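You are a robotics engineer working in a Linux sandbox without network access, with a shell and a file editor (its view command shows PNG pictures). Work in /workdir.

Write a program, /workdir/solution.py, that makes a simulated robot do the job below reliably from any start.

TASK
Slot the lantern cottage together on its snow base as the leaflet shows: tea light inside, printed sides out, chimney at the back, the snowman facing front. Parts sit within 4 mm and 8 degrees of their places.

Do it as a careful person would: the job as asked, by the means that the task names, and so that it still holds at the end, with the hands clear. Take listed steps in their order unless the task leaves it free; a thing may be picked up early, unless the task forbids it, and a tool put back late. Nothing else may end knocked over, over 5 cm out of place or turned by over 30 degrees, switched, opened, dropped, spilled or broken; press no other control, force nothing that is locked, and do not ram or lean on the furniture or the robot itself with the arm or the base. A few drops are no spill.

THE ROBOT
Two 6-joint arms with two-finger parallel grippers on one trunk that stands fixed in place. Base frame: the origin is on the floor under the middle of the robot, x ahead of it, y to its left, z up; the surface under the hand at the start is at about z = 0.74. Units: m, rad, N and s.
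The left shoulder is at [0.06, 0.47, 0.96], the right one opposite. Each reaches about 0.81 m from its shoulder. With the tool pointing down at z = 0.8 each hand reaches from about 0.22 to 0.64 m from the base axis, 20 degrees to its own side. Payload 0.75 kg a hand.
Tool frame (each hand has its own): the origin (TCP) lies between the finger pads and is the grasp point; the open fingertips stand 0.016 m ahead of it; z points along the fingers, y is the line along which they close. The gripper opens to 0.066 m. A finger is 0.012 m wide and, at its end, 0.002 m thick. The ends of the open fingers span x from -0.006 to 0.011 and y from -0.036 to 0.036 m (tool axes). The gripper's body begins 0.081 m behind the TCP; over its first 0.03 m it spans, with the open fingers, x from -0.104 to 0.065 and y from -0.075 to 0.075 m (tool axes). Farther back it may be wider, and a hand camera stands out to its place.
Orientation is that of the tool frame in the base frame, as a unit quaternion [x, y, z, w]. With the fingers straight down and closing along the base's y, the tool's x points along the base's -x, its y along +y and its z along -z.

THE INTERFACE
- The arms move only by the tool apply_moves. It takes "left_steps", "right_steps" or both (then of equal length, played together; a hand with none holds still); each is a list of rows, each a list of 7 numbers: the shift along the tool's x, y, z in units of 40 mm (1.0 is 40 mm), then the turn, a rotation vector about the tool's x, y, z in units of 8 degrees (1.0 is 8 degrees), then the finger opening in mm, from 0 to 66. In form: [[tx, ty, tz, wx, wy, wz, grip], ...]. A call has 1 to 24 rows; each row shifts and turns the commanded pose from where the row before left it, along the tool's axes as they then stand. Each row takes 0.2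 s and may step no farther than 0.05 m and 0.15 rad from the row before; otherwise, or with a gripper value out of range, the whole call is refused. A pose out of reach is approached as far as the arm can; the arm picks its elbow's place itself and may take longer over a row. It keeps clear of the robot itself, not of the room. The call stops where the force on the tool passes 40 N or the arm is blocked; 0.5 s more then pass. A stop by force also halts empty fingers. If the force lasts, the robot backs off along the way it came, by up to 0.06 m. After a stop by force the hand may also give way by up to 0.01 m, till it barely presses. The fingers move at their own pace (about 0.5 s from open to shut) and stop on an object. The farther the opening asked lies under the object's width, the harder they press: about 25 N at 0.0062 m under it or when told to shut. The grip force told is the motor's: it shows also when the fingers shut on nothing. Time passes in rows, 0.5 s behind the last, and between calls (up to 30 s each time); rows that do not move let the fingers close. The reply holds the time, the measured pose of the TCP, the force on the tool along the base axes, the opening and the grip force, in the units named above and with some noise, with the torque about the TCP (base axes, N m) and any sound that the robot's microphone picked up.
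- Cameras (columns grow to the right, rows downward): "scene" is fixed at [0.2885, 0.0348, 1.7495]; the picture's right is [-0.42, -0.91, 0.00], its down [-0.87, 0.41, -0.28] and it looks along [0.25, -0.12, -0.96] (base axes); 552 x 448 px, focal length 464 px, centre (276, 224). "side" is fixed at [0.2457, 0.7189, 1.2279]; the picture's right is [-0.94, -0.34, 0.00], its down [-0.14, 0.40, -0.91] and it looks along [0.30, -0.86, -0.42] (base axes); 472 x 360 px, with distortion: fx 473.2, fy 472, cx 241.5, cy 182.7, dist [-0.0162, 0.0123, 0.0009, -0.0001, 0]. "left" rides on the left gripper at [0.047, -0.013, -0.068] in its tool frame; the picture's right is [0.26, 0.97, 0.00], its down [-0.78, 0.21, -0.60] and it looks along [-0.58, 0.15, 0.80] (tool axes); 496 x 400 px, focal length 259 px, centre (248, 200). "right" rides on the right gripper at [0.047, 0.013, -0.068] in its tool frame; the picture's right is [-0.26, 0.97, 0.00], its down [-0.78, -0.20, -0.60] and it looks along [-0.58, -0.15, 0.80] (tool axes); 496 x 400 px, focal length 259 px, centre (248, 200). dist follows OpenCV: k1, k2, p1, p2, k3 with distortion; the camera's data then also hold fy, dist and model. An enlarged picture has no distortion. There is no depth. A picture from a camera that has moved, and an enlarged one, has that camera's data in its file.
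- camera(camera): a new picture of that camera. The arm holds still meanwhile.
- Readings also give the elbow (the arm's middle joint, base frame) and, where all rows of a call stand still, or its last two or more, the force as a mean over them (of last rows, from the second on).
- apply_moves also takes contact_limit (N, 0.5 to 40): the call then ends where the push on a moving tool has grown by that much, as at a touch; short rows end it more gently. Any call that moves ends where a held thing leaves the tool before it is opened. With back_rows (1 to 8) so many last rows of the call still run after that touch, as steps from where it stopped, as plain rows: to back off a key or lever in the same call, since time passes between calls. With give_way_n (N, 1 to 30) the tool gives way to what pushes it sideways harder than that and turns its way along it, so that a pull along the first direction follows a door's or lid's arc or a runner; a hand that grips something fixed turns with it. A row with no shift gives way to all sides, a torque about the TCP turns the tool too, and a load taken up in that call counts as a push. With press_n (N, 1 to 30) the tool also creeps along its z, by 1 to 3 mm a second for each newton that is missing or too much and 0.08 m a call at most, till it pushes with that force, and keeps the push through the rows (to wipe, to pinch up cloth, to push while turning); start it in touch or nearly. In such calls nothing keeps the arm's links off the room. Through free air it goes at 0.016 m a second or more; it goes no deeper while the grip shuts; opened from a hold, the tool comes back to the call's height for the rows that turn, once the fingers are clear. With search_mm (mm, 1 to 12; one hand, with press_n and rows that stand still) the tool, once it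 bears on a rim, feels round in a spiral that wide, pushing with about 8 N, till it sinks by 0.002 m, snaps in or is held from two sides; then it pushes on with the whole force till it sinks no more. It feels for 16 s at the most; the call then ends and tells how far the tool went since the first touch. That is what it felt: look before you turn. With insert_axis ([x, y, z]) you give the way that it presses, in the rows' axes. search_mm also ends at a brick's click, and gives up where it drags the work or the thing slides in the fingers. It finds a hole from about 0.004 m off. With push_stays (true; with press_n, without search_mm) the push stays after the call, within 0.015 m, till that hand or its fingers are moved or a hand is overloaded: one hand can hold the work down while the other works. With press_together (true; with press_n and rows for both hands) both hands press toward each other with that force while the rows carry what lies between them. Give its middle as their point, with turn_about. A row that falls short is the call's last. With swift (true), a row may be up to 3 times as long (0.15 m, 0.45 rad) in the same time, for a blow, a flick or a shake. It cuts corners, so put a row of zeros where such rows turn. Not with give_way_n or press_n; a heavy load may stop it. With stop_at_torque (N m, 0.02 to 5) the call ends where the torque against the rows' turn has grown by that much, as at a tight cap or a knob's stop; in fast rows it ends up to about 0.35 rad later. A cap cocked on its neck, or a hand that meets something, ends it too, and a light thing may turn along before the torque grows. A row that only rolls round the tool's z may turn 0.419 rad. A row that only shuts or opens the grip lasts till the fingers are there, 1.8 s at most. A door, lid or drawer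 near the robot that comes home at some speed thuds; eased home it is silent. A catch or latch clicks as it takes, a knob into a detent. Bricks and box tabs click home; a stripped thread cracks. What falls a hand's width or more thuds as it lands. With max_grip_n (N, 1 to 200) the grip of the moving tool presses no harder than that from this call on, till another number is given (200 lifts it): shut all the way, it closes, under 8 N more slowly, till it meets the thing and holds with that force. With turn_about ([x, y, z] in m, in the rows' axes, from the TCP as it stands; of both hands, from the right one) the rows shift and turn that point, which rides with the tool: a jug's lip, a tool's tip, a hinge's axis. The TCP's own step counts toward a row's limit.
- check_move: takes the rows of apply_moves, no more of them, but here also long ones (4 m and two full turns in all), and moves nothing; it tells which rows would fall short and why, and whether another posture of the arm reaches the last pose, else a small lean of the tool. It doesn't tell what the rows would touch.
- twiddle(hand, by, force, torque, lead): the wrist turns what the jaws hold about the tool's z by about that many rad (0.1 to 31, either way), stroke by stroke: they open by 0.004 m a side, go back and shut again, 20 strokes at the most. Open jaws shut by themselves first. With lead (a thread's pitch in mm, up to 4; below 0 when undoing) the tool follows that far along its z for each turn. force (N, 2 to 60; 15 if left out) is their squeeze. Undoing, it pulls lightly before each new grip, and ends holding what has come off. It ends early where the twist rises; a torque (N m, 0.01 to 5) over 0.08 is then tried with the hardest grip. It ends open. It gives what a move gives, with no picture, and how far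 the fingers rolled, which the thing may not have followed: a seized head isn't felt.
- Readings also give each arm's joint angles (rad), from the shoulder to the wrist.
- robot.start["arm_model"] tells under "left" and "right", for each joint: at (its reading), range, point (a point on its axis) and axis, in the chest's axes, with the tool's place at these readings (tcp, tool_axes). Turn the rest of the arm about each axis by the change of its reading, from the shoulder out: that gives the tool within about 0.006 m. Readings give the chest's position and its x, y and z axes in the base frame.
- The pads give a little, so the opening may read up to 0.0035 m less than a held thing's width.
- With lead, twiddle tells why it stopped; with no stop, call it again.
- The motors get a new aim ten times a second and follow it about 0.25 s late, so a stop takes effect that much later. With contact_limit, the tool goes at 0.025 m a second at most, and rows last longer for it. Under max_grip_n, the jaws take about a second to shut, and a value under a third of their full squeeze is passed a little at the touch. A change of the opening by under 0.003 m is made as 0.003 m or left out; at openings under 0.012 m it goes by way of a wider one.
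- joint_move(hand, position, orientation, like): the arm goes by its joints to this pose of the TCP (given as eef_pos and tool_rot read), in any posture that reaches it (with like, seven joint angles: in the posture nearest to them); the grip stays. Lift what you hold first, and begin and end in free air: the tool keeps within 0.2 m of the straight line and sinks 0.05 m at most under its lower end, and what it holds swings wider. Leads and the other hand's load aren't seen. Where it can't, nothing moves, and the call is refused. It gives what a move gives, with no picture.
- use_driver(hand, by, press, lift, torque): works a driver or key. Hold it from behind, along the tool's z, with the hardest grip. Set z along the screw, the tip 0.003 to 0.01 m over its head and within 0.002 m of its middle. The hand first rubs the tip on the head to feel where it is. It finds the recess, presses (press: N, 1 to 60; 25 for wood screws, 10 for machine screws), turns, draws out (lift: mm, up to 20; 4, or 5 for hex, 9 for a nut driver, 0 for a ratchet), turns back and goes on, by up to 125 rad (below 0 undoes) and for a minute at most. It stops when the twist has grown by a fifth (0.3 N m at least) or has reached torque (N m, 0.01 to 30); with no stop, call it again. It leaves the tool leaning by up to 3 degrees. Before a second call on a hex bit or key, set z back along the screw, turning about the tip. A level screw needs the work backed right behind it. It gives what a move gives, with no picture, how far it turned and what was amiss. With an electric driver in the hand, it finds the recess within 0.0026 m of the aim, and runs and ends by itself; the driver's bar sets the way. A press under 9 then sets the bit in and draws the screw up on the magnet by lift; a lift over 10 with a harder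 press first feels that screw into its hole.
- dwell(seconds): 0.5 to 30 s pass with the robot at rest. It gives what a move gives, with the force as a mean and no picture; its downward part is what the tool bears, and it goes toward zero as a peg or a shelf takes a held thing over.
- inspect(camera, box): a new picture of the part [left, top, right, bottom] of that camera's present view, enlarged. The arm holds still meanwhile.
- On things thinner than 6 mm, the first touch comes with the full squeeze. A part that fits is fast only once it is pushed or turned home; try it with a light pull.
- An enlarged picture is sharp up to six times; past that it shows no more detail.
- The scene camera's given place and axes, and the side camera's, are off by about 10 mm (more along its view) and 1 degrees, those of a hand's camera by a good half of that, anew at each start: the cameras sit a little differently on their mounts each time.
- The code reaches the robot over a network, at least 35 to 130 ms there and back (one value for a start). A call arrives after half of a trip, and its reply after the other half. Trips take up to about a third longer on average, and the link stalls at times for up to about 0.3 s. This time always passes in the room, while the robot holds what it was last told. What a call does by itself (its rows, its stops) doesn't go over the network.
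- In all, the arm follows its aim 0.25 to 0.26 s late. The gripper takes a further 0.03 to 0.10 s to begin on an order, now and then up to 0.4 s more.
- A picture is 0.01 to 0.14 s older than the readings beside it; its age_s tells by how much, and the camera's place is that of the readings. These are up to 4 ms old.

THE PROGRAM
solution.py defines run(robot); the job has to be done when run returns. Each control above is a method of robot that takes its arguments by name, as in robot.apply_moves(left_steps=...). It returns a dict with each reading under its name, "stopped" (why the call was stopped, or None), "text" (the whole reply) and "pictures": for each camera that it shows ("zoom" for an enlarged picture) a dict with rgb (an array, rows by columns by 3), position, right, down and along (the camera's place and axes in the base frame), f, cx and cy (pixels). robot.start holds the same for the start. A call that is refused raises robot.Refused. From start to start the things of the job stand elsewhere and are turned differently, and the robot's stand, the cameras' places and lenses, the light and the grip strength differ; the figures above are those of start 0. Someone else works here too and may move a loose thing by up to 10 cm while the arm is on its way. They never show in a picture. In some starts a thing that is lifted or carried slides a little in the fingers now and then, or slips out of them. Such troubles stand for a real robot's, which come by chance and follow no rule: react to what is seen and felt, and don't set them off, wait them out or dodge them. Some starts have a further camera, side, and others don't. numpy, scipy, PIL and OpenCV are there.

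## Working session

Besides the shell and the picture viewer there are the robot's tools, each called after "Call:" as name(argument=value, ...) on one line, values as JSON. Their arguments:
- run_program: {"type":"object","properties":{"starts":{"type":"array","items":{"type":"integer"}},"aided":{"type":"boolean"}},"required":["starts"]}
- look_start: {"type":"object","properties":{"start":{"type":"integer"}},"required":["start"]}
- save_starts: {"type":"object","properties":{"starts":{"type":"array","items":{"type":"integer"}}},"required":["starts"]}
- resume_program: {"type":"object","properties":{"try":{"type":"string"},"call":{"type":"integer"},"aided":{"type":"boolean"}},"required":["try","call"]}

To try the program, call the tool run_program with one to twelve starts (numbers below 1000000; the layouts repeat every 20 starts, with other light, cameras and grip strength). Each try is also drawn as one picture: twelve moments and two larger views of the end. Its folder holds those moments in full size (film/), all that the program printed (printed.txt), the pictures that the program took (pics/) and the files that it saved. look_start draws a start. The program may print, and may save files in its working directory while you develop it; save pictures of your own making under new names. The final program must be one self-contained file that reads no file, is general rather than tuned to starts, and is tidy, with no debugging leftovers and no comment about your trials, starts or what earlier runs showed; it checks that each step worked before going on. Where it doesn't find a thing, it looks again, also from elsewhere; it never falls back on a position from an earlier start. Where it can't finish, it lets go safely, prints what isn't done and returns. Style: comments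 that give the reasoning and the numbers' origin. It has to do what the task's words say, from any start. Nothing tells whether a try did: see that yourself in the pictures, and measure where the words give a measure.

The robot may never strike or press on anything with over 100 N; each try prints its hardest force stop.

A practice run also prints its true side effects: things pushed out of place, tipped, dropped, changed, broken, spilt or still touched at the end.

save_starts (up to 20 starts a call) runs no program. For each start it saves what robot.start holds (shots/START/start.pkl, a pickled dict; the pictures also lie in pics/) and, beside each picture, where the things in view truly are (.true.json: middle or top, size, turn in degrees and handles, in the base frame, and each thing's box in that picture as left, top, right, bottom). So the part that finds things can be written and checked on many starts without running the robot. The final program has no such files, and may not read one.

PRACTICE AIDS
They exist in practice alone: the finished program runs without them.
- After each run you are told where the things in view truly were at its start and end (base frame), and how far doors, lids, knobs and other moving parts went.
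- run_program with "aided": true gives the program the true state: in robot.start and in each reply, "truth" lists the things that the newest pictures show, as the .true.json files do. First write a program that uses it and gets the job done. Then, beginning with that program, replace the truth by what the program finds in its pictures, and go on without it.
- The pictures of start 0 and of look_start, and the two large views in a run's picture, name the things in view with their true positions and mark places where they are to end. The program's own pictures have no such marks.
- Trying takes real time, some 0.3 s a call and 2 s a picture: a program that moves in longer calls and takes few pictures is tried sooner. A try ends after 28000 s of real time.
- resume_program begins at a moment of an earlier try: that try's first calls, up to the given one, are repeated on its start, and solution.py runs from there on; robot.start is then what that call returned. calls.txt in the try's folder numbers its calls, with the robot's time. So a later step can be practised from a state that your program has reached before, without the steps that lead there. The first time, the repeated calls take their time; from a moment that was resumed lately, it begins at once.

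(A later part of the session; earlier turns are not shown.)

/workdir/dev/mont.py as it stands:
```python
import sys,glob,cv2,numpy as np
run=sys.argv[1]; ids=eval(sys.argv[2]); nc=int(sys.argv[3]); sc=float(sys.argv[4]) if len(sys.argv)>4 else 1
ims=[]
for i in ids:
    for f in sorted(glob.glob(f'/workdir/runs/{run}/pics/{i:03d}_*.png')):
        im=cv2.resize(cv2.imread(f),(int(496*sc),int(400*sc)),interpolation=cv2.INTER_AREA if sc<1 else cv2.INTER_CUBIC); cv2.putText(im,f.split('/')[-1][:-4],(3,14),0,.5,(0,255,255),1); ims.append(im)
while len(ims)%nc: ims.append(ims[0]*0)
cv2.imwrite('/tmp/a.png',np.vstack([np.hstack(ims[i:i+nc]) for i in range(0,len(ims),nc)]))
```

```bash
cd /workdir && cat dev/p7_scene.py
```

```text
# ---------------------------------------------------------------------------------------------
# What is known of the scene, and how pictures keep it up to date.
# ---------------------------------------------------------------------------------------------

BOARD_Z = 750.0  # the table at 740 mm and the board's 10 mm; the fits refine it
FLAT = [1, 1, 0.05, 0.05, 0.05, 1]  # the freedom of a thing that lies on a level surface
SLOTTED = [0.5, 0.5, 0.3, 0.3, 1.5, 0.5]  # and the play of a plate in a slot: mm and degrees
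LOOSE_FIT = [1, 1, 1, 1.5, 1.5, 1.5]  # what a part that was let go may have moved by
SLANT = 4.4  # a 3 mm plate in its 3.6 mm slot stands upright, or has tipped this far to either side


def pointing_down(x, y, z, yaw):
    return shift(x, y, z) @ turn(Z_AXIS, yaw) @ turn(Y_AXIS, 180)


def find_board(shots):
    """The board's rough pose in the base frame: the blue field with the white base in it."""
    # Each camera votes for the 5 mm cells of the table that it sees as blue.
    pitch, corner = 5, np.array([-100.0, -900.0])
    grid = np.stack(np.meshgrid(np.arange(240), np.arange(360), indexing="ij"), -1) * pitch + corner
    ground = np.concatenate([grid, np.full((*grid.shape[:2], 1), BOARD_Z)], -1)
    votes = np.zeros(grid.shape[:2], np.float32)
    for data in shots:
        picture = Picture(data, Node(camera_pose(data)))
        points = apply(inverse(picture.camera.pose), ground)
        uv = picture.pixel(np.where(points[..., 2:] > 1, points, [1e3, 1e3, 1]))
        colours = sample(picture.smoothed(1.0), uv)
        told = picture.inside(uv) & (colours.max(-1) > 60)  # the black robot tells nothing
        wood = np.percentile(features(picture.smoothed(1.0))[..., 1], 90)  # the blue lies 0.65 under it
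        votes += np.where(features(colours)[..., 1] < wood - 0.5, 1, -1) * told
    # The board's pattern is then laid over the votes at each place and turn.
    span = np.stack(np.meshgrid(*[np.arange(-90, 91) * pitch] * 2, indexing="ij"), -1)
    best = []
    for yaw in range(-30, 31, 3):
        own = span @ turn(Z_AXIS, yaw)[:2, :2]
        beyond = np.maximum(BOARD_LOW - own, own - BOARD_HIGH).max(-1)
        blue = (beyond < 0) & (np.abs(own) > (75, 122)).any(-1)
        scores = cv2.filter2D(votes, -1, np.where(blue, 1, -0.6 * (beyond < 30)).astype(np.float32),
                              borderType=cv2.BORDER_CONSTANT)
        best.append((scores.max(), yaw, *grid.reshape(-1, 2)[scores.argmax()]))
    score, yaw, x, y = max(best)
    return shift(x, y, BOARD_Z) @ turn(Z_AXIS, yaw) if score > 1500 else None  # 6000 cells are blue


def unlikeness(error):
    """The size of a difference of features, capped; being darker counts little, as shadows do that."""
    weighted = error * np.where(error[..., :1] < 0, [0.35, 1, 1], [0.7, 1, 1])
    return np.minimum(np.linalg.norm(weighted, axis=-1), 0.5)


def on_board(points, margin=0):
    return ((points[..., :2] > BOARD_LOW - margin) & (points[..., :2] < BOARD_HIGH + margin)).all(-1)


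def floor_under(points, margin=0):
    """The height of the snow base, the board or the table at these places."""
    on_base = (np.abs(points[..., :2]) < (75 + margin, 122 + margin)).all(-1)
    return np.where(on_base, BASE_TOP, np.where(on_board(points, margin), 0, TABLE_Z))


class Part(Node):
    """A part of the kit.

    goals: its poses on its support, any of which will do. gates: the heights over the goal at
    which it meets a slot or a rim on the way down. grips: the hand's poses in its own frame.
    width: its size between the fingers.
    """

    def __init__(self, name, shape, support, goals, gates, grips, width):
        super().__init__(shape=shape, name=name)
        self.support, self.goals, self.gates, self.grips = support, goals, gates, grips
        self.width = width
        self.opening, self.release = width + 22, width + 12  # to come at it, and to leave it in a tight place
        self.corners = shape.edges().reshape(-1, 3)
        self.middle = (self.corners.min(0) + self.corners.max(0)) / 2
        self.radius = np.ptp(self.corners, axis=0).mean() / 2
        self.lead = np.array([0, 0, self.corners[:, 2].min()])  # the point that meets a gate first
        self.vain = []  # the grips with which a hand has failed to take it
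        self.searches = 0
        self.rack = None  # its pose in its rack, if it has one
        self.loose = False  # it is no plate, and may lie about anywhere
        self.rests = []  # the ways in which it may lie on a level surface
        self.spread = np.diag(np.square(SLOTTED))  # the covariance of its pose as last seen
        self.zoom = 2.5  # for the last look before it goes in
        self.drop = 0.0  # how far above its place it is let go
        self.slant = 0.0  # how far it is to lean toward its printed side for the time being
        self.gripped = None  # its pose in the hand as it was taken, or as last felt
        self.knocked = False  # it has met a rim since it was last seen, which may have turned it in the fingers
        self.awkward = False  # it lies where the arm that is to put it in can't take it
        self.known = self.placed = False

    def grounded(self, pose):
        """This pose, raised or lowered until the part's lowest corner is at height zero."""
        return shift(z=-apply(pose, self.corners)[:, 2].min()) @ pose

    def may_rest(self, pose, yaws):
        self.rests += [turn(Z_AXIS, yaw) @ self.grounded(pose) for yaw in yaws]

    def freedom(self, mm, degrees):
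        """The covariance of a loose part's pose: it lies level unless it may lean on an edge."""
        points = apply(self.pose, self.corners)
        level = np.ptp(floor_under(points)) == 0 and on_board(points).all() == on_board(points, 10).any()
        sigmas = np.multiply(FLAT if level else 1.3, [mm, mm, mm, degrees, degrees, degrees])
        carry = adjoint(frame(self.pose[:3, :3].T, self.middle))
        return carry @ np.diag(sigmas ** 2) @ carry.T

    def stances(self):
        """The poses that it may have taken by now without leaving its place."""
        if self.name == "roof":  # it slides along its ridge
            return [self.pose @ shift(x) for x in (0, 5, -5)]
        if self.loose or isinstance(self.support, Part) and self.pose[2, 3] > RACK_TOP:  # a fir's foot holds its top
            return [self.pose]
        upright = self.pose @ turn(Y_AXIS, np.arcsin(self.pose[2, 0]) / DEG)
        return [upright @ turn(Y_AXIS, lean) for lean in (0, SLANT, -SLANT)]

    def footing(self):
        """Where its support belongs, also if that isn't there yet."""
        support = self.support
        return support.footing() @ support.goals[0] if isinstance(support, Part) else support.world()

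    def error(self):
        """The shift of its middle and its turn to the nearest of its places in the leaflet."""
        places = [self.footing() @ goal @ turn(Y_AXIS, -self.slant) for goal in self.goals]
        gaps = [gap_between(self.world() @ shift(*self.middle), place @ shift(*self.middle)) for place in places]
        return min(gaps, key=lambda gap: np.linalg.norm(gap[3:]))

    def sits(self):
        """Whether it is well within the task's 4 mm and 8 degrees of its place.

        Under the roof's weight a gable goes on tipping from about 2 degrees on, and a wall mustn't be in its way.
        """
        error = self.error()
        limit = 2.2 if "gable" in self.name else 3 if "wall" in self.name else 6
        return np.linalg.norm(error[:3]) < 3.3 and np.linalg.norm(error[3:] * [1, 1, self.name != "tea light"]) < limit


def make_parts(base):
    """The parts by name, with the plates in their racks."""
    parts = {}

    def add(name, *more):
        parts[name] = Part(name, *more)
        return parts[name]

    def around(pose, step):
        return [pose @ turn(Z_AXIS, yaw) for yaw in range(0, 360, step)]

    def plate(name, support, goals, gates, depth):
        shape = plate_shape(name)
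        # The fingertips reach so deep from its top. Leaning a little keeps the hand off the house.
        # A gable is taken off its middle, or the camera would stand over its edge and miss its lower corner.
        top = shift(z=shape.edges()[..., 2].max() - depth)
        grips = [top @ turn(X_AXIS, lean) @ pointing_down(0, 0, FINGERTIP, yaw) @ shift(12 * ("gable" in name))
                 for lean in (0, 15, -15) for yaw in (90, -90)]
        part = add(name, shape, support, goals, gates, grips, 3)
        part.pose = part.rack = shift(*RACKS[name][:2], RACK_TOP if name in SLOTS else 3)
        part.known = True

    def slotted(name, depth):
        x, y, yaw = SLOTS[name]
        plate(name, base, [shift(x, y, BASE_TOP) @ turn(Z_AXIS, yaw)], [TAB], depth)

    # They are listed in the leaflet's order.
    light = add("tea light", tea_light_shape(), base, around(shift(RING_X, 0, BASE_TOP), 15), [4],
                around(pointing_down(0, 0, 7 + FINGERTIP, 0), 30), 36)
    light.may_rest(np.eye(4), [0])
    for name, depth in (("door gable", 33), ("back gable", 33), ("right wall", 22), ("left wall", 22)):
        slotted(name, depth)
    # A block under the ridge, 13.7 mm deep, goes between the gables with 2 mm to spare at each end.
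    roof = add("roof", roof_shape(), base, [shift(RING_X, 0, BASE_TOP + 54)], [13.7],
               around(pointing_down(1, 0, 48 + FINGERTIP, 0), 180), 3)
    roof.lead = np.array([0, 0, 28.2])
    roof.may_rest(np.eye(4), range(0, 360, 20))
    roof.zoom = light.zoom = 1  # enlarged, one fills the view and the other's faint edges get lost
    # The chimney may lie in any way, so the hand may lean from its axis by up to nearly a half turn.
    grips = [side @ shift(z=height) @ turn(Y_AXIS, lean) @ pointing_down(0, 0, FINGERTIP - depth, roll)
             for lean, height, depth in ((0, 10, 6), (55, 12.5, 4.5), (70, 12.5, 5), (90, 12.5, 6), (145, 10, 4.5))
             for side in around(np.eye(4), 90) for roll in (0, 180)[:1 + (lean > 0)]]
    chimney = add("chimney", chimney_shape(), roof, around(shift(SOCKET_X, 0, SOCKET_TOP), 90), [PEG], grips, 16)
    # The roof lies loose on the gables. Dragged by 2 mm, it tips them over, so nothing is pushed home on it.
    roof.drop, chimney.drop = 3.0, 4.5
    chimney.rack = shift(*CHIMNEY_RACK, RACK_TOP)
    for lean in (0, 180, 90, 72, 108):  # on an end, on its side, or propped on the board's edge
        chimney.may_rest(turn(Y_AXIS, lean), range(0, 360 if lean % 180 else 90, 22))
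    light.loose = roof.loose = chimney.loose = True
    slotted("tall fir foot", 20)
    slotted("short fir foot", 17)
    for size in ("tall", "short"):
        outline = OUTLINES[size + " fir foot"]
        plate(size + " fir top", parts[size + " fir foot"], [turn(Z_AXIS, a) for a in (90, -90)],
              [outline[-3][1], outline[-1][1]], 30)
    slotted("snowman", 23)
    slotted("fence", 16)
    return parts


class Scene:
    """The models of everything in view, at the poses that the pictures have shown."""

    def __init__(self, rig):
        self.rig, self.robot, self.reckoner = rig, rig.robot, rig.reckoner
        self.board, self.base = Node(shape=board_shape()), Node(shape=base_shape())
        self.ring = Node(parent=self.base, shape=ring_shape(), sharp=False)  # its shading misleads
        # Under the roof the gaps between the plates are too fine and dark to tell anything: this fills them.
        self.core = Node(parent=self.base, shape=block(63, 84.4, BASE_TOP, 72, RED, RING_X), sharp=False)
        self.parts = make_parts(self.base)

    def things(self):
        return [self.board, self.base, self.ring] + [part for part in self.parts.values() if part.known]

    def bodies(self, viewer):
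        """All that may show in a picture of this arm's camera."""
        hands = [node for arm in self.rig.arms for node in arm.tips + arm.screens + [arm.wrist] * (arm is not viewer)]
        return self.things() + hands + [self.core] * int(self.parts["roof"].placed)

    def snap(self, arm, point=None, zoom=1):
        """A picture of a hand's camera, enlarged around a point of the board's frame if one is given."""
        if zoom == 1:
            return Picture(self.robot.camera(camera=arm.side)["pictures"][arm.side], arm.camera)
        view = Picture(self.robot.start["pictures"][arm.side], arm.camera)
        half = view.size / (2 * zoom)
        middle = np.clip(view.project(point), half, view.size - half)
        box = [int(round(v)) for v in (*(middle - half), *(middle + half))]
        return Picture(self.robot.inspect(camera=arm.side, box=box)["pictures"]["zoom"], arm.camera)

    def calibrate(self, arm):
        """Finds how the camera sits relative to the fingers, from their edges at three openings."""
        spread, mount = np.diag(np.square([5, 5, 6, 0.7, 0.7, 0.7])), arm.camera.pose
        guesses = sorted(itertools.product((0, -9, 9), repeat=3), key=np.linalg.norm)
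        for tip in arm.tips:
            tip.sharp = True
        for opening, zoom, reaches in ((66, 1, (24, 14, 8, 4, 3)), (36, 2.2, (14, 7, 4)), (12, 2.6, (12, 6, 4))):
            arm.set_grip(opening)
            picture = self.snap(arm, arm.hand.pose[:3, 3], zoom).without_colours()
            results = []
            for guess in guesses:
                arm.camera.pose = mount @ shift(*guess)
                fit = Fit(picture, arm.tips + arm.roots, {arm.camera: spread}, reaches, {arm.camera: mount})
                results.append((fit.support()[0], arm.camera.pose, fit.spread(arm.camera)))
                if results[-1][0] > 0.85:
                    break
            share, mount, spread = max(results, key=lambda result: result[0])
            arm.camera.pose, guesses = mount, guesses[:1]
        for tip in arm.tips:
            tip.sharp = False
        arm.grip = 66
        return share > 0.6

    def register(self, arm, picture, unsure, tries=2):
        """Fits the hand and the base to a picture. False if too few edges are where they should be."""
        expectation = self.reckoner.expect(arm)
        free = {arm.hand: expectation[2], self.base: np.multiply(FLAT, [0.4, 0.4, 1, 1, 1, 0.15])}
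        prior, mount = {node: node.pose.copy() for node in free}, arm.camera.pose.copy()
        # On the base, the tea light hardly stands out, and the house's plates tip over at a touch.
        unsure = [*unsure, *(part for part in list(self.parts.values())[:5] if floor_under(part.world()[:3, 3]) > 0)]
        bodies = [body.blunt() if body in unsure else body for body in self.bodies(arm)]
        fixed = [body for body in self.things() if not body.rides_on(arm.hand)]
        sigmas = np.sqrt(np.diag(expectation[2]))
        doubt = 2.5 * picture.f * (sigmas[:2].max() / arm.camera.world()[2, 3] + sigmas[3:].max() * DEG)  # px
        near = int(6 + picture.f / 130)
        best, poses, least = None, prior, 0.5
        for search in (doubt, 2 * doubt + 2 * near)[:tries]:
            if search > 1.3 * near:
                roll = 2 * sigmas[5] + 1
                picture.aim_camera(bodies, int(min(search, 110)), np.linspace(-roll, roll, 2 * int(roll / 2) + 1)
                                   if roll > 2 else (0,))
                arm.hand.pose, arm.camera.pose = arm.camera.world() @ inverse(mount), mount.copy()
            rounds = (2 * near,) * int(search > 4 * near) + (near, near // 2 + 1, 3)
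            fit = Fit(picture, bodies, free, rounds, prior)
            share, hits = fit.support(fixed)
            if share > least and hits > (4 if share > 0.85 else 10):  # a held part may hide nearly all
                best, poses, least = fit, {node: node.pose for node in free}, share + 0.05
            for node in free:
                node.pose = prior[node].copy()
            if least > 0.72:
                break
        for node in free:
            node.pose = poses[node]
        if best:
            change = to_six(inverse(prior[arm.hand]) @ arm.hand.pose)
            self.reckoner.learn(arm, expectation, change, best.spread(arm.hand))
        return best is not None

    def look(self, arm, unsure=(), point=None, zoom=1):
        """Takes a picture and fits the hand to it. An enlarged one may follow, which refines that if it can."""
        for _ in range(3):
            picture = self.snap(arm)
            if self.register(arm, picture, unsure):
                if zoom > 1:
                    picture = self.snap(arm, point, zoom)
                    self.register(arm, picture, unsure, 1)
                return picture
            self.reckoner.doubt_board(6, 1)
        raise Trouble("the board isn't seen where it should be")

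    def scenery(self, arm, part):
        """All but this part, as things that only hide it or stand behind it."""
        return [body.blunt() for body in self.bodies(arm) if body is not part]

    def measure(self, picture, arm, part, guesses, spread):
        """Fits a part from each guess of its pose and keeps the best. Returns how many marks it found, of how many."""
        bodies, near, results = self.scenery(arm, part) + [part], int(6 + picture.f / 130), []
        # How deep a held plate sits hardly shows, so all its guesses are drawn toward the first.
        prior = {part: guesses[0]} if part.parent else None
        for guess in guesses:
            part.pose = guess
            fit = Fit(picture, bodies, {part: spread}, (near, near // 2 + 1, 3), prior)
            share, found = fit.support()
            expected = sum(len(match[-1]) for match in fit.matches)
            results.append((share * np.sqrt(found) * (1 if results else 1.1), found, expected, part.pose))
        _, found, expected, part.pose = max(results, key=lambda result: result[0])
        return found, expected

    def sight(self, picture, arm, part, spread=LOOSE_FIT):
        """Measures how a part stands by now. It is "seen", or else "unclear" or "gone" and keeps its pose."""
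        before = part.pose
        found, expected = self.measure(picture, arm, part, part.stances(), spread)
        if found > max(6, 0.45 * expected):  # shadows and blur may spoil up to half of the marks
            return "seen"
        part.pose = before
        return "gone" if found < 0.25 * expected - 3 else "unclear"

    def check(self, arm, part, neighbours=(), covered=False):
        """Looks whether a part sits in its place, and its neighbours still do.

        If it isn't seen, it is to be sought, unless the hand's load may have covered it.
        """
        picture = self.look(arm, [part])
        for other in neighbours:
            self.sight(picture, arm, other)
            other.placed = other.sits()
        part.known = self.sight(picture, arm, part) in ("seen", "unclear")[:1 + covered]
        part.placed = part.known and part.sits()
        return part.placed

    def strangers(self, picture, arm, radius):
        """Places around the board where the picture shows something that no model explains.

        Returns them, the likeliest first, with the picture's colour cast.
        """
        error, owners = picture.misfit(self.bodies(arm))
        pixels = np.stack(np.meshgrid(*[np.arange(n, dtype=float) for n in picture.size]), -1)
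        ground = picture.at_height(pixels, 0.5 * radius)
        near = ((ground[..., :2] > BOARD_LOW - 58) & (ground[..., :2] < BOARD_HIGH + [0, 90])).all(-1)
        near &= cv2.dilate((owners >= len(self.things())).astype(np.uint8), np.ones((25, 25), np.uint8)) == 0
        odd, cast = np.zeros(near.shape, np.uint8), np.zeros(3)
        for index in (-1, 1, 0):  # the table, the base and the board, each against its own usual look
            own = near & (owners == index)
            if own.sum() > 500:
                cast = np.median(error[own], axis=0)
                odd[own] = unlikeness(error[own] - cast) > 0.22
        size = radius * picture.f / picture.camera.world()[2, 3]
        odd = cv2.morphologyEx(odd, cv2.MORPH_OPEN, np.ones((5, 5), np.uint8))  # thinner streaks are edges
        heat, places = cv2.GaussianBlur(odd.astype(np.float32), (0, 0), 0.6 * size), []
        while heat.max() > 0.22 and len(places) < 4:
            v, u = np.unravel_index(heat.argmax(), heat.shape)
            places.append(ground[v, u])
            cv2.circle(heat, (int(u), int(v)), int(2.5 * size), 0, -1)
        return places, cast

    def identify(self, picture, arm, part, place, cast):
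        """Tries each way in which the part may rest near a place. True if the best explains the picture."""
        size = part.radius * picture.f / picture.camera.world()[2, 3]
        picture, others = picture.around(place, 3.5 * size + 10), self.scenery(arm, part)
        image, without = features(picture.smoothed(0.8)) - cast, unlikeness(picture.misfit(others, cast)[0])
        reach, centre, before = int(1.2 * size), picture.project(place), part.pose

        def laid(rest, uv):
            """The part's pose if it rests so and its middle shows at this pixel."""
            middle = apply(rest, part.middle)
            floor = float(floor_under(picture.at_height(uv, middle[2])))
            return shift(*(picture.at_height(uv, middle[2] + floor) - middle)[:2], floor) @ rest

        # First its patches of colour are pushed over the picture, to where they explain it best.
        guesses = []
        for rest in part.rests:
            part.pose = laid(rest, centre)
            ids, _, _, colours = picture.draw([part])
            gains = np.zeros((2 * reach + 1,) * 2, np.float32)
            for face in np.setdiff1d(ids, 0):
                better = np.pad(without - unlikeness(image - features(colours[face])), reach)
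                gains += cv2.matchTemplate(better.astype(np.float32), (ids == face).astype(np.float32), cv2.TM_CCORR)
            _, gain, _, move = cv2.minMaxLoc(gains)
            guesses.append((gain, laid(rest, centre + move - reach)))
        guesses = [(pose, None) for _, pose in sorted(guesses, key=lambda guess: -guess[0])[:7]]
        if part.rack is not None and np.linalg.norm(place - apply(part.rack, part.middle)) < part.radius + 20:
            part.pose = part.rack
            guesses += [(stance, SLOTTED) for stance in part.stances()]
        # Then the edges decide among the best of these.
        results = [(0, 0, before, part.spread)]
        for pose, racked in guesses:
            part.pose = pose
            fit = Fit(picture, others + [part], {part: racked or part.freedom(4, 8)},
                      (int(0.2 * size) + 4, int(0.1 * size) + 3, 4, 3))
            error, owners = picture.misfit(others + [part], cast)
            gain = (without - unlikeness(error))[owners == len(others)].sum() / (np.pi * size ** 2)
            share, hits = fit.support()
            if share > 0.55 and hits > 12:  # it would look much the same standing where its rack is, but can't
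                results.append((gain * share * (1.3 if racked else 1), share, part.pose, fit.spread(part)))
        score, _, pose, spread = max(results, key=lambda result: result[0])
        part.known = score > 0.025
        part.pose, part.spread = (pose, spread) if part.known else results[0][2:]
        return part.known

    def search(self, picture, arm, part):
        """Seeks a part in its place if it was last there, and else wherever something odd shows."""
        if np.linalg.norm(part.error()[:3]) < 8 and self.sight(picture, arm, part) == "seen":
            part.known, part.placed = True, part.sits()
            return True
        places, cast = self.strangers(picture, arm, part.radius)
        last = apply(part.pose, part.middle)  # white things don't stand out on the snow
        places += [last] * int(picture.inside(picture.project(last)))
        if not any(self.identify(picture, arm, part, place, cast) for place in places):
            return False
        # A picture hardly tells how far off a thing is: if it seems sunk into what it lies on, it is nearer.
        points = apply(part.pose, part.shape.points())
        ray = picture.camera.world()[:3, 3] - points.mean(0)
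        part.pose = shift(*ray / ray[2] * max((floor_under(points, -2) - points[:, 2]).max(), 0)) @ part.pose
        return True

    def obstacles(self, ignore):
        """A search tree of the surfaces that stand up from the board."""
        points = np.concatenate([apply(body.world(), body.shape.points()) for body in self.things()
                                 if body not in ignore])
        return cKDTree(points[points[:, 2] > 1])

    def hull(self, arm, opening, held=()):
        """Points on the gripper and on what it holds, in its own frame."""
        points = [arm.wrist.shape.points()] + [apply(part.pose, part.shape.points()) for part in held]
        for sign, tip, root in zip((1, -1), arm.tips, arm.roots):
            points += [node.shape.points() + (0, sign * opening / 2, 0) for node in (tip, root)]
        return np.concatenate(points)


def room(tree, pose, points, enough=25):
    """How far the points of a body in this pose keep from the obstacles, up to enough."""
    return min(tree.query(apply(pose, points), distance_upper_bound=enough)[0].min(), enough)


def headroom(pose, points):
    """How far the points of a body in this pose keep above the board and the table."""
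    points = apply(pose, points)
    return (points[:, 2] - np.where(on_board(points, 2), 0, TABLE_Z)).min()
```

```bash
cd /workdir && ls runs/064_start2005/pics | grep png | sed -n 70,100p | tr '\n' ' '; python3 dev/mont.py 064_start2005 "[262,268,270,271,273,274,280,282,283,285,286,288,289]" 4 0.8; sed -n 205,250p runs/064_start2005/calls.txt | tr '\n' ';'
```

```text
274_zoom.png 280_left.png 283_left.png 284_zoom.png 286_left.png 287_zoom.png 290_left.png 291_zoom.png 293_left.png 294_zoom.png 297_left.png 298_zoom.png 300_left.png 301_zoom.png 303_right.png 304_zoom.png 306_left.png 307_zoom.png 309_right.png 310_zoom.png 314_left.png 315_zoom.png 317_left.png 318_zoom.png 321_right.png 322_zoom.png 324_left.png 325_zoom.png 327_right.png 328_zoom.png 331_left.png 205 352.2 s apply_moves;206 353.6 s apply_moves;207 354.8 s apply_moves;208 355.6 s apply_moves;209 357.1 s apply_moves;210 357.2 s camera;211 359.7 s apply_moves;212 361.1 s apply_moves;213 362.2 s apply_moves;214 363.0 s apply_moves;215 364.6 s apply_moves;216 364.7 s camera;217 367.0 s apply_moves;218 368.4 s apply_moves;219 369.9 s apply_moves;220 371.1 s apply_moves;221 371.8 s apply_moves;222 373.1 s apply_moves;223 374.3 s apply_moves;224 376.3 s apply_moves;225 376.4 s camera;226 382.4 s apply_moves;227 382.5 s camera;228 385.4 s apply_moves;229 386.8 s apply_moves;230 388.0 s apply_moves;231 390.0 s apply_moves;232 390.1 s camera;233 395.2 s apply_moves;234 395.3 s camera;235 395.8 s camera;236 397.9 s apply_moves;237 398.0 s camera;238 398.4 s inspect;239 400.3 s apply_moves;240 401.7 s apply_moves;241 403.1 s apply_moves;242 404.3 s apply_moves;243 406.4 s apply_moves;244 406.5 s camera;245 408.8 s apply_moves;246 408.9 s camera;247 409.4 s inspect;248 425.4 s apply_moves;249 425.5 s camera;250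 426.0 s inspect;
```

View /tmp/a.png

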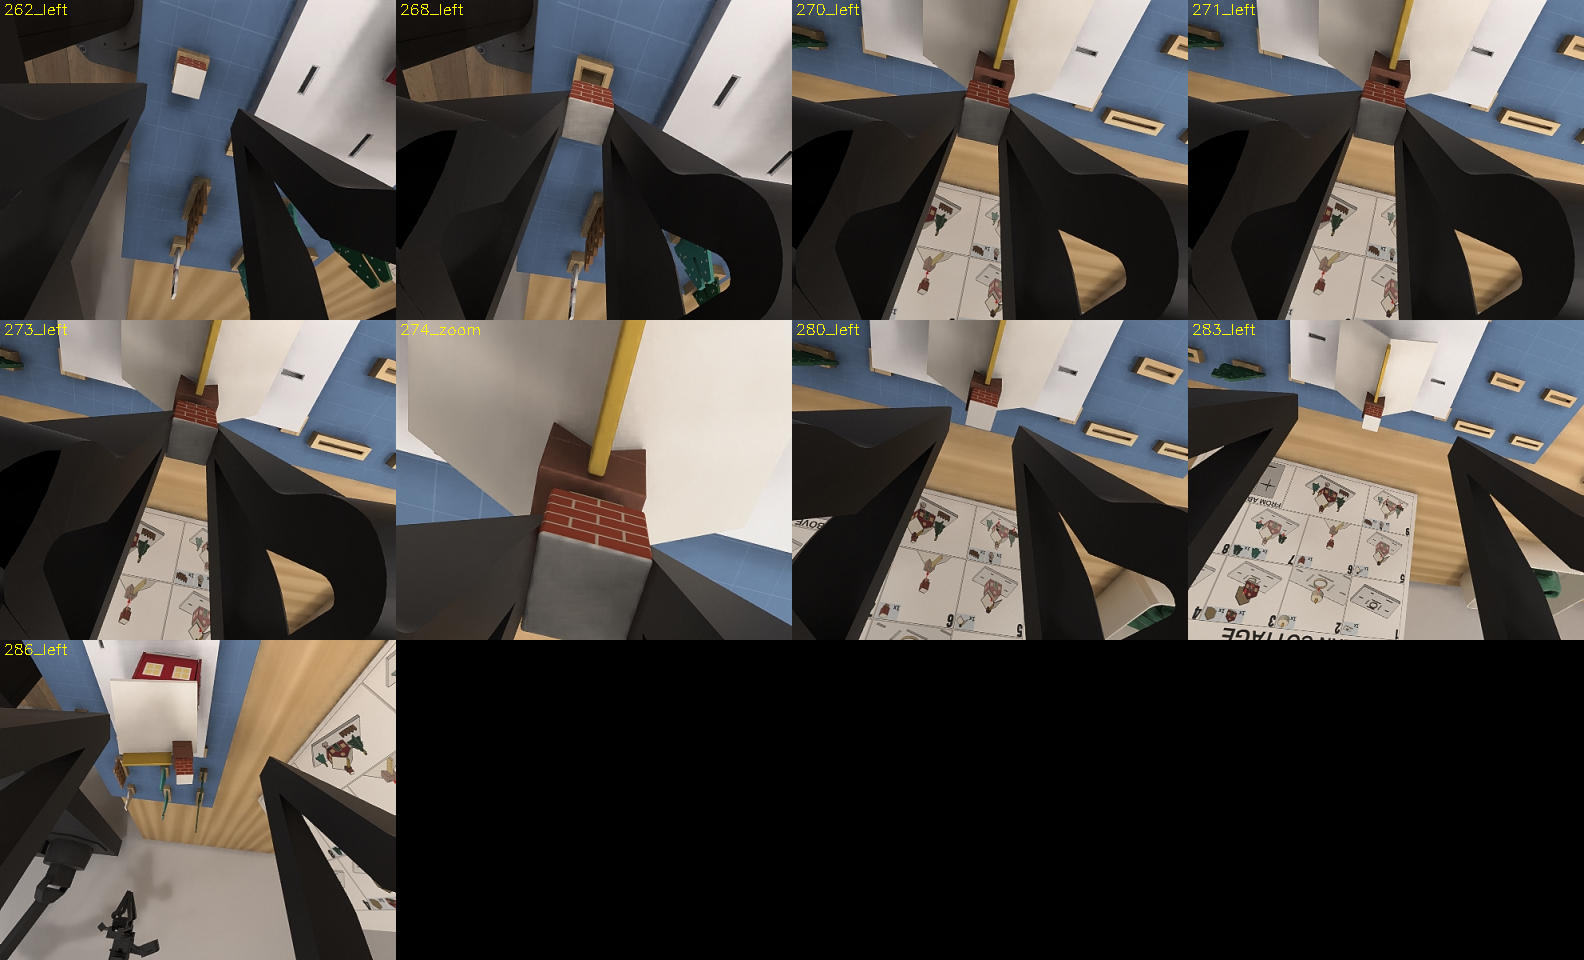

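```bash
cd /workdir && python3 dev/mont.py 064_start2005 "[280,284,287,291]" 2 1.5; cat runs/064_start2005/pics/284_zoom.json; cat dev/p4_vision.py
```

```text
{"position": [0.3646, 0.074, 1.0953], "right": [-0.2045, 0.9781, 0.0395], "down": [0.7745, 0.137, 0.6176], "along": [0.5986, 0.1568, -0.7855], "f": 595.2, "cx": 277.9, "cy": 457.2, "age_s": 0.038}# ---------------------------------------------------------------------------------------------
# Seeing: the models are drawn into a picture's view, their edges are sought along their normals,
# and the poses of cameras and parts are fitted to what is found.
# ---------------------------------------------------------------------------------------------

class Node:
    """A pose relative to a parent (None: the board), and perhaps a shape that rides with it."""

    def __init__(self, pose=np.eye(4), parent=None, shape=None, name="", sharp=True):
        self.pose, self.parent, self.shape, self.name = pose.copy(), parent, shape, name
        self.sharp = sharp  # False: it hides what lies behind it, but its edges aren't used

    def world(self):
        return self.pose if self.parent is None else self.parent.world() @ self.pose

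    def attach(self, parent):
        self.pose = self.world() if parent is None else inverse(parent.world()) @ self.world()
        self.parent = parent

    def blunt(self):
        return Node(self.pose, self.parent, self.shape, sharp=False)

    def rides_on(self, node):
        return self is node or (self.parent is not None and self.parent.rides_on(node))


def features(rgb):
    """Brightness and two colour axes from the logs of the channels. Differences of these don't
    depend on exposure or colour cast. Brightness counts less, as shadows change it most."""
    r, g, b = np.moveaxis(np.log(np.asarray(rgb, np.float32) + 14), -1, 0)
    return np.stack([(r + g + b) * 0.25, (r - b) * 0.7, (r + b - 2 * g) * 0.5], -1).astype(np.float32)


def sample(image, uv):
    uv = np.asarray(uv, np.float32)
    flat = uv.reshape(-1, 2)
    count = len(flat)
    flat = np.pad(flat, ((0, -count % 1000), (0, 0))).reshape(-1, 1000, 2)  # remap limits each side
    got = cv2.remap(image, flat, None, cv2.INTER_LINEAR, borderMode=cv2.BORDER_REPLICATE)
    return got.reshape(-1, 3)[:count].reshape(*uv.shape[:-1], 3)


def edge_score(step, expected):
    """From 0 to 1: how well a measured step of the features agrees with the expected one.

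    A shadow may spoil the step in brightness, so a clear step in colour also counts by itself.
    """
    def agreement(step, expected):
        size = np.linalg.norm(expected, axis=-1) + 1e-6
        along = (step * expected).sum(-1) / size
        across = np.sqrt(np.maximum((step * step).sum(-1) - along * along, 0))
        return np.clip((along - 0.7 * across) / (0.55 * size), 0, 1) * (size > 0.28)

    return np.maximum(agreement(step, expected), 0.7 * agreement(step[..., 1:], expected[..., 1:]))


class Picture:
    """A picture, and the node of the camera that took it."""

    NEAR = 8.0  # mm; what is nearer to the lens is cut off
    SPACING = 7  # px between the marks on an edge

    def __init__(self, data, camera):
        self.rgb, self.camera = np.asarray(data["rgb"])[..., :3], camera
        self.f = float(data["f"])
        self.centre = np.array([data["cx"], data["cy"]]) - 0.5  # to the index of the pixel's middle
        self.size = np.array(self.rgb.shape[1::-1])
        self.backdrop = WOOD  # what shows where no model does
        self._smoothed = {}

    def without_colours(self):
        """Each pixel's strongest channel: black things then stand out alike from all others."""
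        self.rgb, self.backdrop = np.repeat(self.rgb.max(-1, keepdims=True), 3, -1), (130, 130, 130)
        return self

    def around(self, point, half):
        """The part of the picture within so many pixels of where it shows a point."""
        low = np.clip(self.project(point) - half, 0, self.size - 20).astype(int)
        cx, cy = self.centre + 0.5 - low
        rgb = self.rgb[low[1]:low[1] + int(2 * half), low[0]:low[0] + int(2 * half)]
        return Picture({"rgb": rgb, "f": self.f, "cx": cx, "cy": cy}, self.camera)

    def smoothed(self, sigma):
        if sigma not in self._smoothed:
            self._smoothed[sigma] = cv2.GaussianBlur(self.rgb.astype(np.float32), (0, 0), sigma)
        return self._smoothed[sigma]

    def pixel(self, points):
        """Pixels of points that are given in the camera's frame."""
        return points[..., :2] / points[..., 2:] * self.f + self.centre

    def project(self, points):
        return self.pixel(apply(inverse(self.camera.world()), points))

    def at_height(self, uv, z):
        """The points of the plane at this height that the pixels show."""
        camera = self.camera.world()
        rays = np.concatenate([(uv - self.centre) / self.f, np.ones_like(uv[..., :1])], -1) @ camera[:3, :3].T
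        return camera[:3, 3] + rays * (z - camera[2, 3]) / np.minimum(rays[..., 2:], -1e-3)

    def inside(self, uv, margin=0):
        return ((uv >= margin) & (uv <= self.size - 1 - margin)).all(-1)

    def clipped(self, loop):
        """The part of a loop that lies in front of the camera."""
        if loop[:, 2].min() >= self.NEAR:
            return loop
        out = []
        for a, b in zip(np.roll(loop, 1, 0), loop):
            if (a[2] < self.NEAR) != (b[2] < self.NEAR):
                out.append(a + (b - a) * (self.NEAR - a[2]) / (b[2] - a[2]))
            if b[2] >= self.NEAR:
                out.append(b)
        return np.array(out).reshape(-1, 3)

    def sees(self, points):
        """False if these camera-frame points all lie beyond one border of the view."""
        low, high = -self.centre / self.f, (self.size - self.centre) / self.f
        xy, z = points[:, :2], points[:, 2:]
        return not ((xy < low * z).all(0).any() or (xy > high * z).all(0).any())

    def draw(self, bodies):
        """Which face each pixel shows, and for each face its body, plane and colour."""
        width, height = self.size
        ids, nearness = np.zeros((height, width), np.int32), np.zeros((height, width), np.float32)
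        rays_u = ((np.arange(width) - self.centre[0]) / self.f).astype(np.float32)
        rays_v = ((np.arange(height) - self.centre[1]) / self.f).astype(np.float32)
        owners, planes, colours = [-1], [[0, 0, 0, -1e9]], [self.backdrop]
        to_camera = inverse(self.camera.world())
        for index, body in enumerate(bodies):
            world = body.world()
            pose, shape = to_camera @ world, body.shape
            if not self.sees(apply(pose, shape.edges().reshape(-1, 3))):
                continue
            normals = np.array(shape.normals) @ pose[:3, :3].T
            offsets = np.array(shape.offsets) + normals @ pose[:3, 3]
            light = 0.52 + 0.48 * np.maximum(np.array(shape.normals) @ world[2, :3], 0)  # from above
            for k in np.flatnonzero(offsets < -0.01):
                loops = [self.clipped(apply(pose, loop)) for loop in shape.loops[k]]
                if len(loops[0]) < 3:
                    continue
                loops = [self.pixel(loop) for loop in loops if len(loop) > 2]
                u0, v0 = np.maximum(np.floor(loops[0].min(0)), 0).astype(int)
                u1, v1 = np.minimum(np.ceil(loops[0].max(0)) + 1, self.size).astype(int)
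                if u0 >= u1 or v0 >= v1:
                    continue
                mask = np.zeros((v1 - v0, u1 - u0), np.uint8)
                cv2.fillPoly(mask, [np.rint((loop - (u0, v0)) * 8).astype(np.int32) for loop in loops], 1, shift=3)
                a, b, c = (normals[k] / offsets[k]).astype(np.float32)
                near = a * rays_u[u0:u1] + b * rays_v[v0:v1, None] + c
                shown = (mask > 0) & (near > nearness[v0:v1, u0:u1])
                nearness[v0:v1, u0:u1][shown] = near[shown]
                ids[v0:v1, u0:u1][shown] = len(owners)
                owners.append(index)
                planes.append([*normals[k], offsets[k]])
                colours.append(np.array(shape.colours[k]) * light[k])
        return ids, np.array(owners), np.array(planes, float), np.array(colours, float)

    def misfit(self, bodies, cast=0):
        """How each pixel differs from the drawn models, and the index of the body that it shows."""
        ids, owners, _, colours = self.draw(bodies)
        return features(self.smoothed(0.8)) - features(colours)[ids] - cast, owners[ids]

    def spread_over(self, ends, pose):
        """Places on the edges, evenly spaced in the picture and clear of its border, and their ways."""
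        seen = apply(pose, ends)
        low, high = (4 - self.centre) / self.f, (self.size - 5 - self.centre) / self.f
        room = np.concatenate([seen[..., :2] - low * seen[..., 2:], high * seen[..., 2:] - seen[..., :2],
                               seen[..., 2:] - 2 * self.NEAR], -1)
        a, b = room[:, 0], room[:, 1]
        cut = a / np.where(a == b, 1e-9, a - b)
        first, last = np.where(a < 0, cut, 0).max(1), np.where(b < 0, cut, 1).min(1)
        keep = (first < last) & ~((a < 0) & (b < 0)).any(1)
        way = (ends[:, 1] - ends[:, 0])[keep]
        ends = ends[keep, :1] + way[:, None] * np.c_[first, last][keep, :, None]
        seen = apply(pose, ends)
        span = np.linalg.norm(np.diff(self.pixel(seen), axis=1)[:, 0], axis=1)
        counts = np.rint(span / self.SPACING + 0.2).astype(int)
        which = np.repeat(np.arange(len(ends)), counts)
        part = (np.arange(len(which)) - np.repeat(np.cumsum(counts) - counts, counts) + 0.5) / counts[which]
        near, far = seen[which, 0, 2], seen[which, 1, 2]
        part = (part * near / (part * near + (1 - part) * far))[:, None]
        way = way / np.linalg.norm(way, axis=1)[:, None]
        return ends[which, 0] * (1 - part) + ends[which, 1] * part, way[which]

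    def marks(self, bodies):
        """Points on the visible edges: their body, their place and way on it, the expected step."""
        ids, owners, planes, colours = self.draw(bodies)
        looks = features(colours)
        to_camera = inverse(self.camera.world())
        out = []
        for index, body in enumerate(bodies):
            if not body.sharp or index not in owners:
                continue
            pose = to_camera @ body.world()
            place, way = self.spread_over(body.shape.edges(), pose)
            points, uv, normal = self.trace(pose, place, way)
            sides = [ids[tuple(np.rint(uv + s * normal).astype(int).T[::-1])] for s in (-1.8, 1.8)]
            gaps = [(planes[s, :3] * points).sum(1) - planes[s, 3] for s in sides]
            # Visible: in front of what is drawn on both sides, and on a face of its own on one.
            keep = (gaps[0] > -0.05) & (gaps[1] > -0.05)
            keep &= np.any([(owners[s] == index) & (g < 0.05) for s, g in zip(sides, gaps)], 0)
            step = looks[sides[1]] - looks[sides[0]]
            keep &= np.linalg.norm(step, axis=1) > 0.33  # weaker steps are lost in the shading
            aside = inverse(pose)[0, 3]
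            if body.shape.thin and 0.7 < abs(aside) < 6:  # the near face is a sliver, whose edges get mixed up
                keep &= place[:, 0] * np.sign(aside) < 1.4
            out.append((body, place[keep], way[keep], step[keep]))
        return [mark for mark in out if len(mark[1])]

    def trace(self, pose, place, way):
        """The marks of a body in this pose: in the camera's frame, as pixels, and their normals there."""
        points = apply(pose, place)
        uv = self.pixel(points)
        along = self.pixel(points + 0.01 * way @ pose[:3, :3].T) - uv
        along /= np.linalg.norm(along, axis=1)[:, None] + 1e-12
        return points, uv, along[:, ::-1] * (-1, 1)

    def traced(self, body, place, way):
        return self.trace(inverse(self.camera.world()) @ body.world(), place, way)

    def seek(self, uv, normal, step, reach):
        """The offset along each normal to the best fitting edge within reach, and its score."""
        line = np.arange(-reach - 3, reach + 4)
        colours = sample(self.smoothed(0.8), uv[:, None] + line[:, None] * normal[:, None])
        profile = features(colours)
        score = edge_score(profile[:, 4:] - profile[:, :-4], step[:, None])
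        slope = np.linalg.norm(colours[:, 3:-1] - colours[:, 1:-3], axis=-1)  # logs would shift its peak
        before, here, after = slope[:, :-2], slope[:, 1:-1], slope[:, 2:]
        offsets = line[3:-3]
        score = score[:, 1:-1] * ((here >= before) & (here > after))
        score *= self.inside(uv[:, None] + offsets[:, None] * normal[:, None], 2)
        best = np.argmax(score * np.exp(-0.7 * (offsets / reach) ** 2), axis=1)
        rows = np.arange(len(uv))
        before, here, after = before[rows, best], here[rows, best], after[rows, best]
        fine = 0.5 * (after - before) / np.maximum(2 * here - before - after, 1e-6)
        return offsets[best] + np.clip(fine, -0.5, 0.5), score[rows, best]

    def agreement(self, uv, normal, step, offsets, sigma):
        """The mean edge score of the marks when they are moved by each of the offsets."""
        image, at = features(self.smoothed(sigma)), uv + offsets[:, None]
        gap = (1.3 * sigma + 0.7) * normal
        score = edge_score(sample(image, at + gap) - sample(image, at - gap), step)
        return (score * self.inside(at, 2)).mean(1)

    def best_shift(self, marks, reach, rolls):
        """The shift (px) and the turn about the picture's centre that suit the marks best."""
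        traced = [self.traced(*mark[:3]) for mark in marks]
        uv, normal = (np.concatenate([t[i] for t in traced]) for i in (1, 2))
        step = np.concatenate([mark[3] for mark in marks])
        uv, normal, step = (a[::len(a) // 260 + 1] for a in (uv, normal, step))
        pitch = max(2, int(round(reach / 16)))
        line = np.arange(-(reach // pitch), reach // pitch + 1) * pitch
        offsets = np.stack(np.meshgrid(line, line), -1).reshape(-1, 2)
        liking = 1 - 0.1 * (np.linalg.norm(offsets, axis=1) / reach) ** 2
        results = []
        for roll in rolls:
            rot = turn(Z_AXIS, roll)[:2, :2]
            scores = liking * self.agreement((uv - self.centre) @ rot.T + self.centre, normal @ rot.T,
                                             step, offsets, 0.7 * pitch)
            results.append((scores.max(), roll, *offsets[scores.argmax()]))
        _, roll, du, dv = max(results)
        return np.array([du, dv]), roll, uv.mean(0)

    def aim_camera(self, bodies, reach, rolls):
        """A coarse search: turns the camera so that the fixed edges fall on those in the picture."""
        marks = [m for m in self.marks(bodies) if not m[0].rides_on(self.camera)]
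        if marks:
            move, roll, middle = self.best_shift(marks, reach, rolls)
            rolled = turn(Z_AXIS, roll)
            old = unit(apply(rolled, [*(middle - self.centre), self.f]))
            new = unit([*(old[:2] / old[2] * self.f + move), self.f])
            swing = frame(Rotation.from_rotvec(np.cross(old, new)).as_matrix())
            self.camera.pose = self.camera.pose @ inverse(swing @ rolled)


class Fit:
    """Fits the poses of some nodes to the edges in a picture.

    free maps each node to its uncertainty before the fit: six sigmas (mm, degrees) along and about
    its own axes, or a covariance. reaches are the distances (px) over which edges are sought, one
    for each round. prior gives the expected poses where they differ from the starting ones.
    """

    def __init__(self, picture, bodies, free, reaches, prior=None):
        self.picture, self.free = picture, list(free)
        self.matches, self.covariance = [], None
        expected = [(prior or {}).get(node, node.pose).copy() for node in self.free]
        spreads = [np.asarray(s, float) for s in free.values()]
        stiffness = [np.linalg.inv(s if s.ndim == 2 else np.diag(s ** 2)) for s in spreads]
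        for reach in reaches:
            self.matches = []
            for body, place, way, step in picture.marks(bodies):
                _, uv, normal = picture.traced(body, place, way)
                offset, score = picture.seek(uv, normal, step, reach)
                self.matches.append((body, place, way, uv + offset[:, None] * normal, score))
            for width in np.geomspace(1.5 * reach, max(0.5 * reach, 1.6), 5):
                self.improve(expected, stiffness, width)

    def misses(self, body, place, way, found):
        """A body's marks in the camera's frame, their normals, and how far along these (px) the found edges lie."""
        points, uv, normal = self.picture.traced(body, place, way)
        return points, normal, ((found - uv) * normal).sum(1)

    def improve(self, expected, stiffness, width):
        """One Gauss-Newton step with Tukey's weights, which drop misses beyond width (px)."""
        picture, size = self.picture, 6 * len(self.free)
        matrix, pull = np.zeros((size, size)), np.zeros(size)
        for k, node in enumerate(self.free):
            own = slice(6 * k, 6 * k + 6)
            matrix[own, own] += stiffness[k]
            pull[own] += stiffness[k] @ to_six(inverse(node.pose) @ expected[k])
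        for body, place, way, found, score in self.matches:
            points, normal, miss = self.misses(body, place, way, found)
            depth = points[:, 2:]
            slope = picture.f / depth * np.c_[normal, -(normal * points[:, :2] / depth).sum(1)]
            rows = np.zeros((len(miss), size))
            for k, node in enumerate(self.free):
                sign = int(body.rides_on(node)) - int(picture.camera.rides_on(node))
                if sign:
                    to_node = inverse(node.world()) @ picture.camera.world()
                    push = slope @ to_node[:3, :3].T
                    rows[:, 6 * k:6 * k + 6] = sign * np.c_[push, np.cross(apply(to_node, points), push) * DEG]
            # Neighbouring marks err alike, so each counts as good to 1.5 px only.
            weight = score * np.maximum(1 - (miss / width) ** 2, 0) ** 2 / 1.5 ** 2
            matrix += rows.T @ (rows * weight[:, None])
            pull += rows.T @ (weight * miss)
        self.covariance = np.linalg.inv(matrix)
        for node, change in zip(self.free, (self.covariance @ pull).reshape(-1, 6)):
            node.pose = node.pose @ to_pose(change)

    def spread(self, node):
        k = 6 * self.free.index(node)
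        return self.covariance[k:k + 6, k:k + 6]

    def support(self, bodies=None):
        """The share of the expected edge marks that were found in place, and their number."""
        hits = total = 0
        for body, place, way, found, score in self.matches:
            if bodies is None or body in bodies:
                hits += int(((np.abs(self.misses(body, place, way, found)[2]) < 1.5) & (score > 0.25)).sum())
                total += len(score)
        return hits / max(total, 1), hits
```

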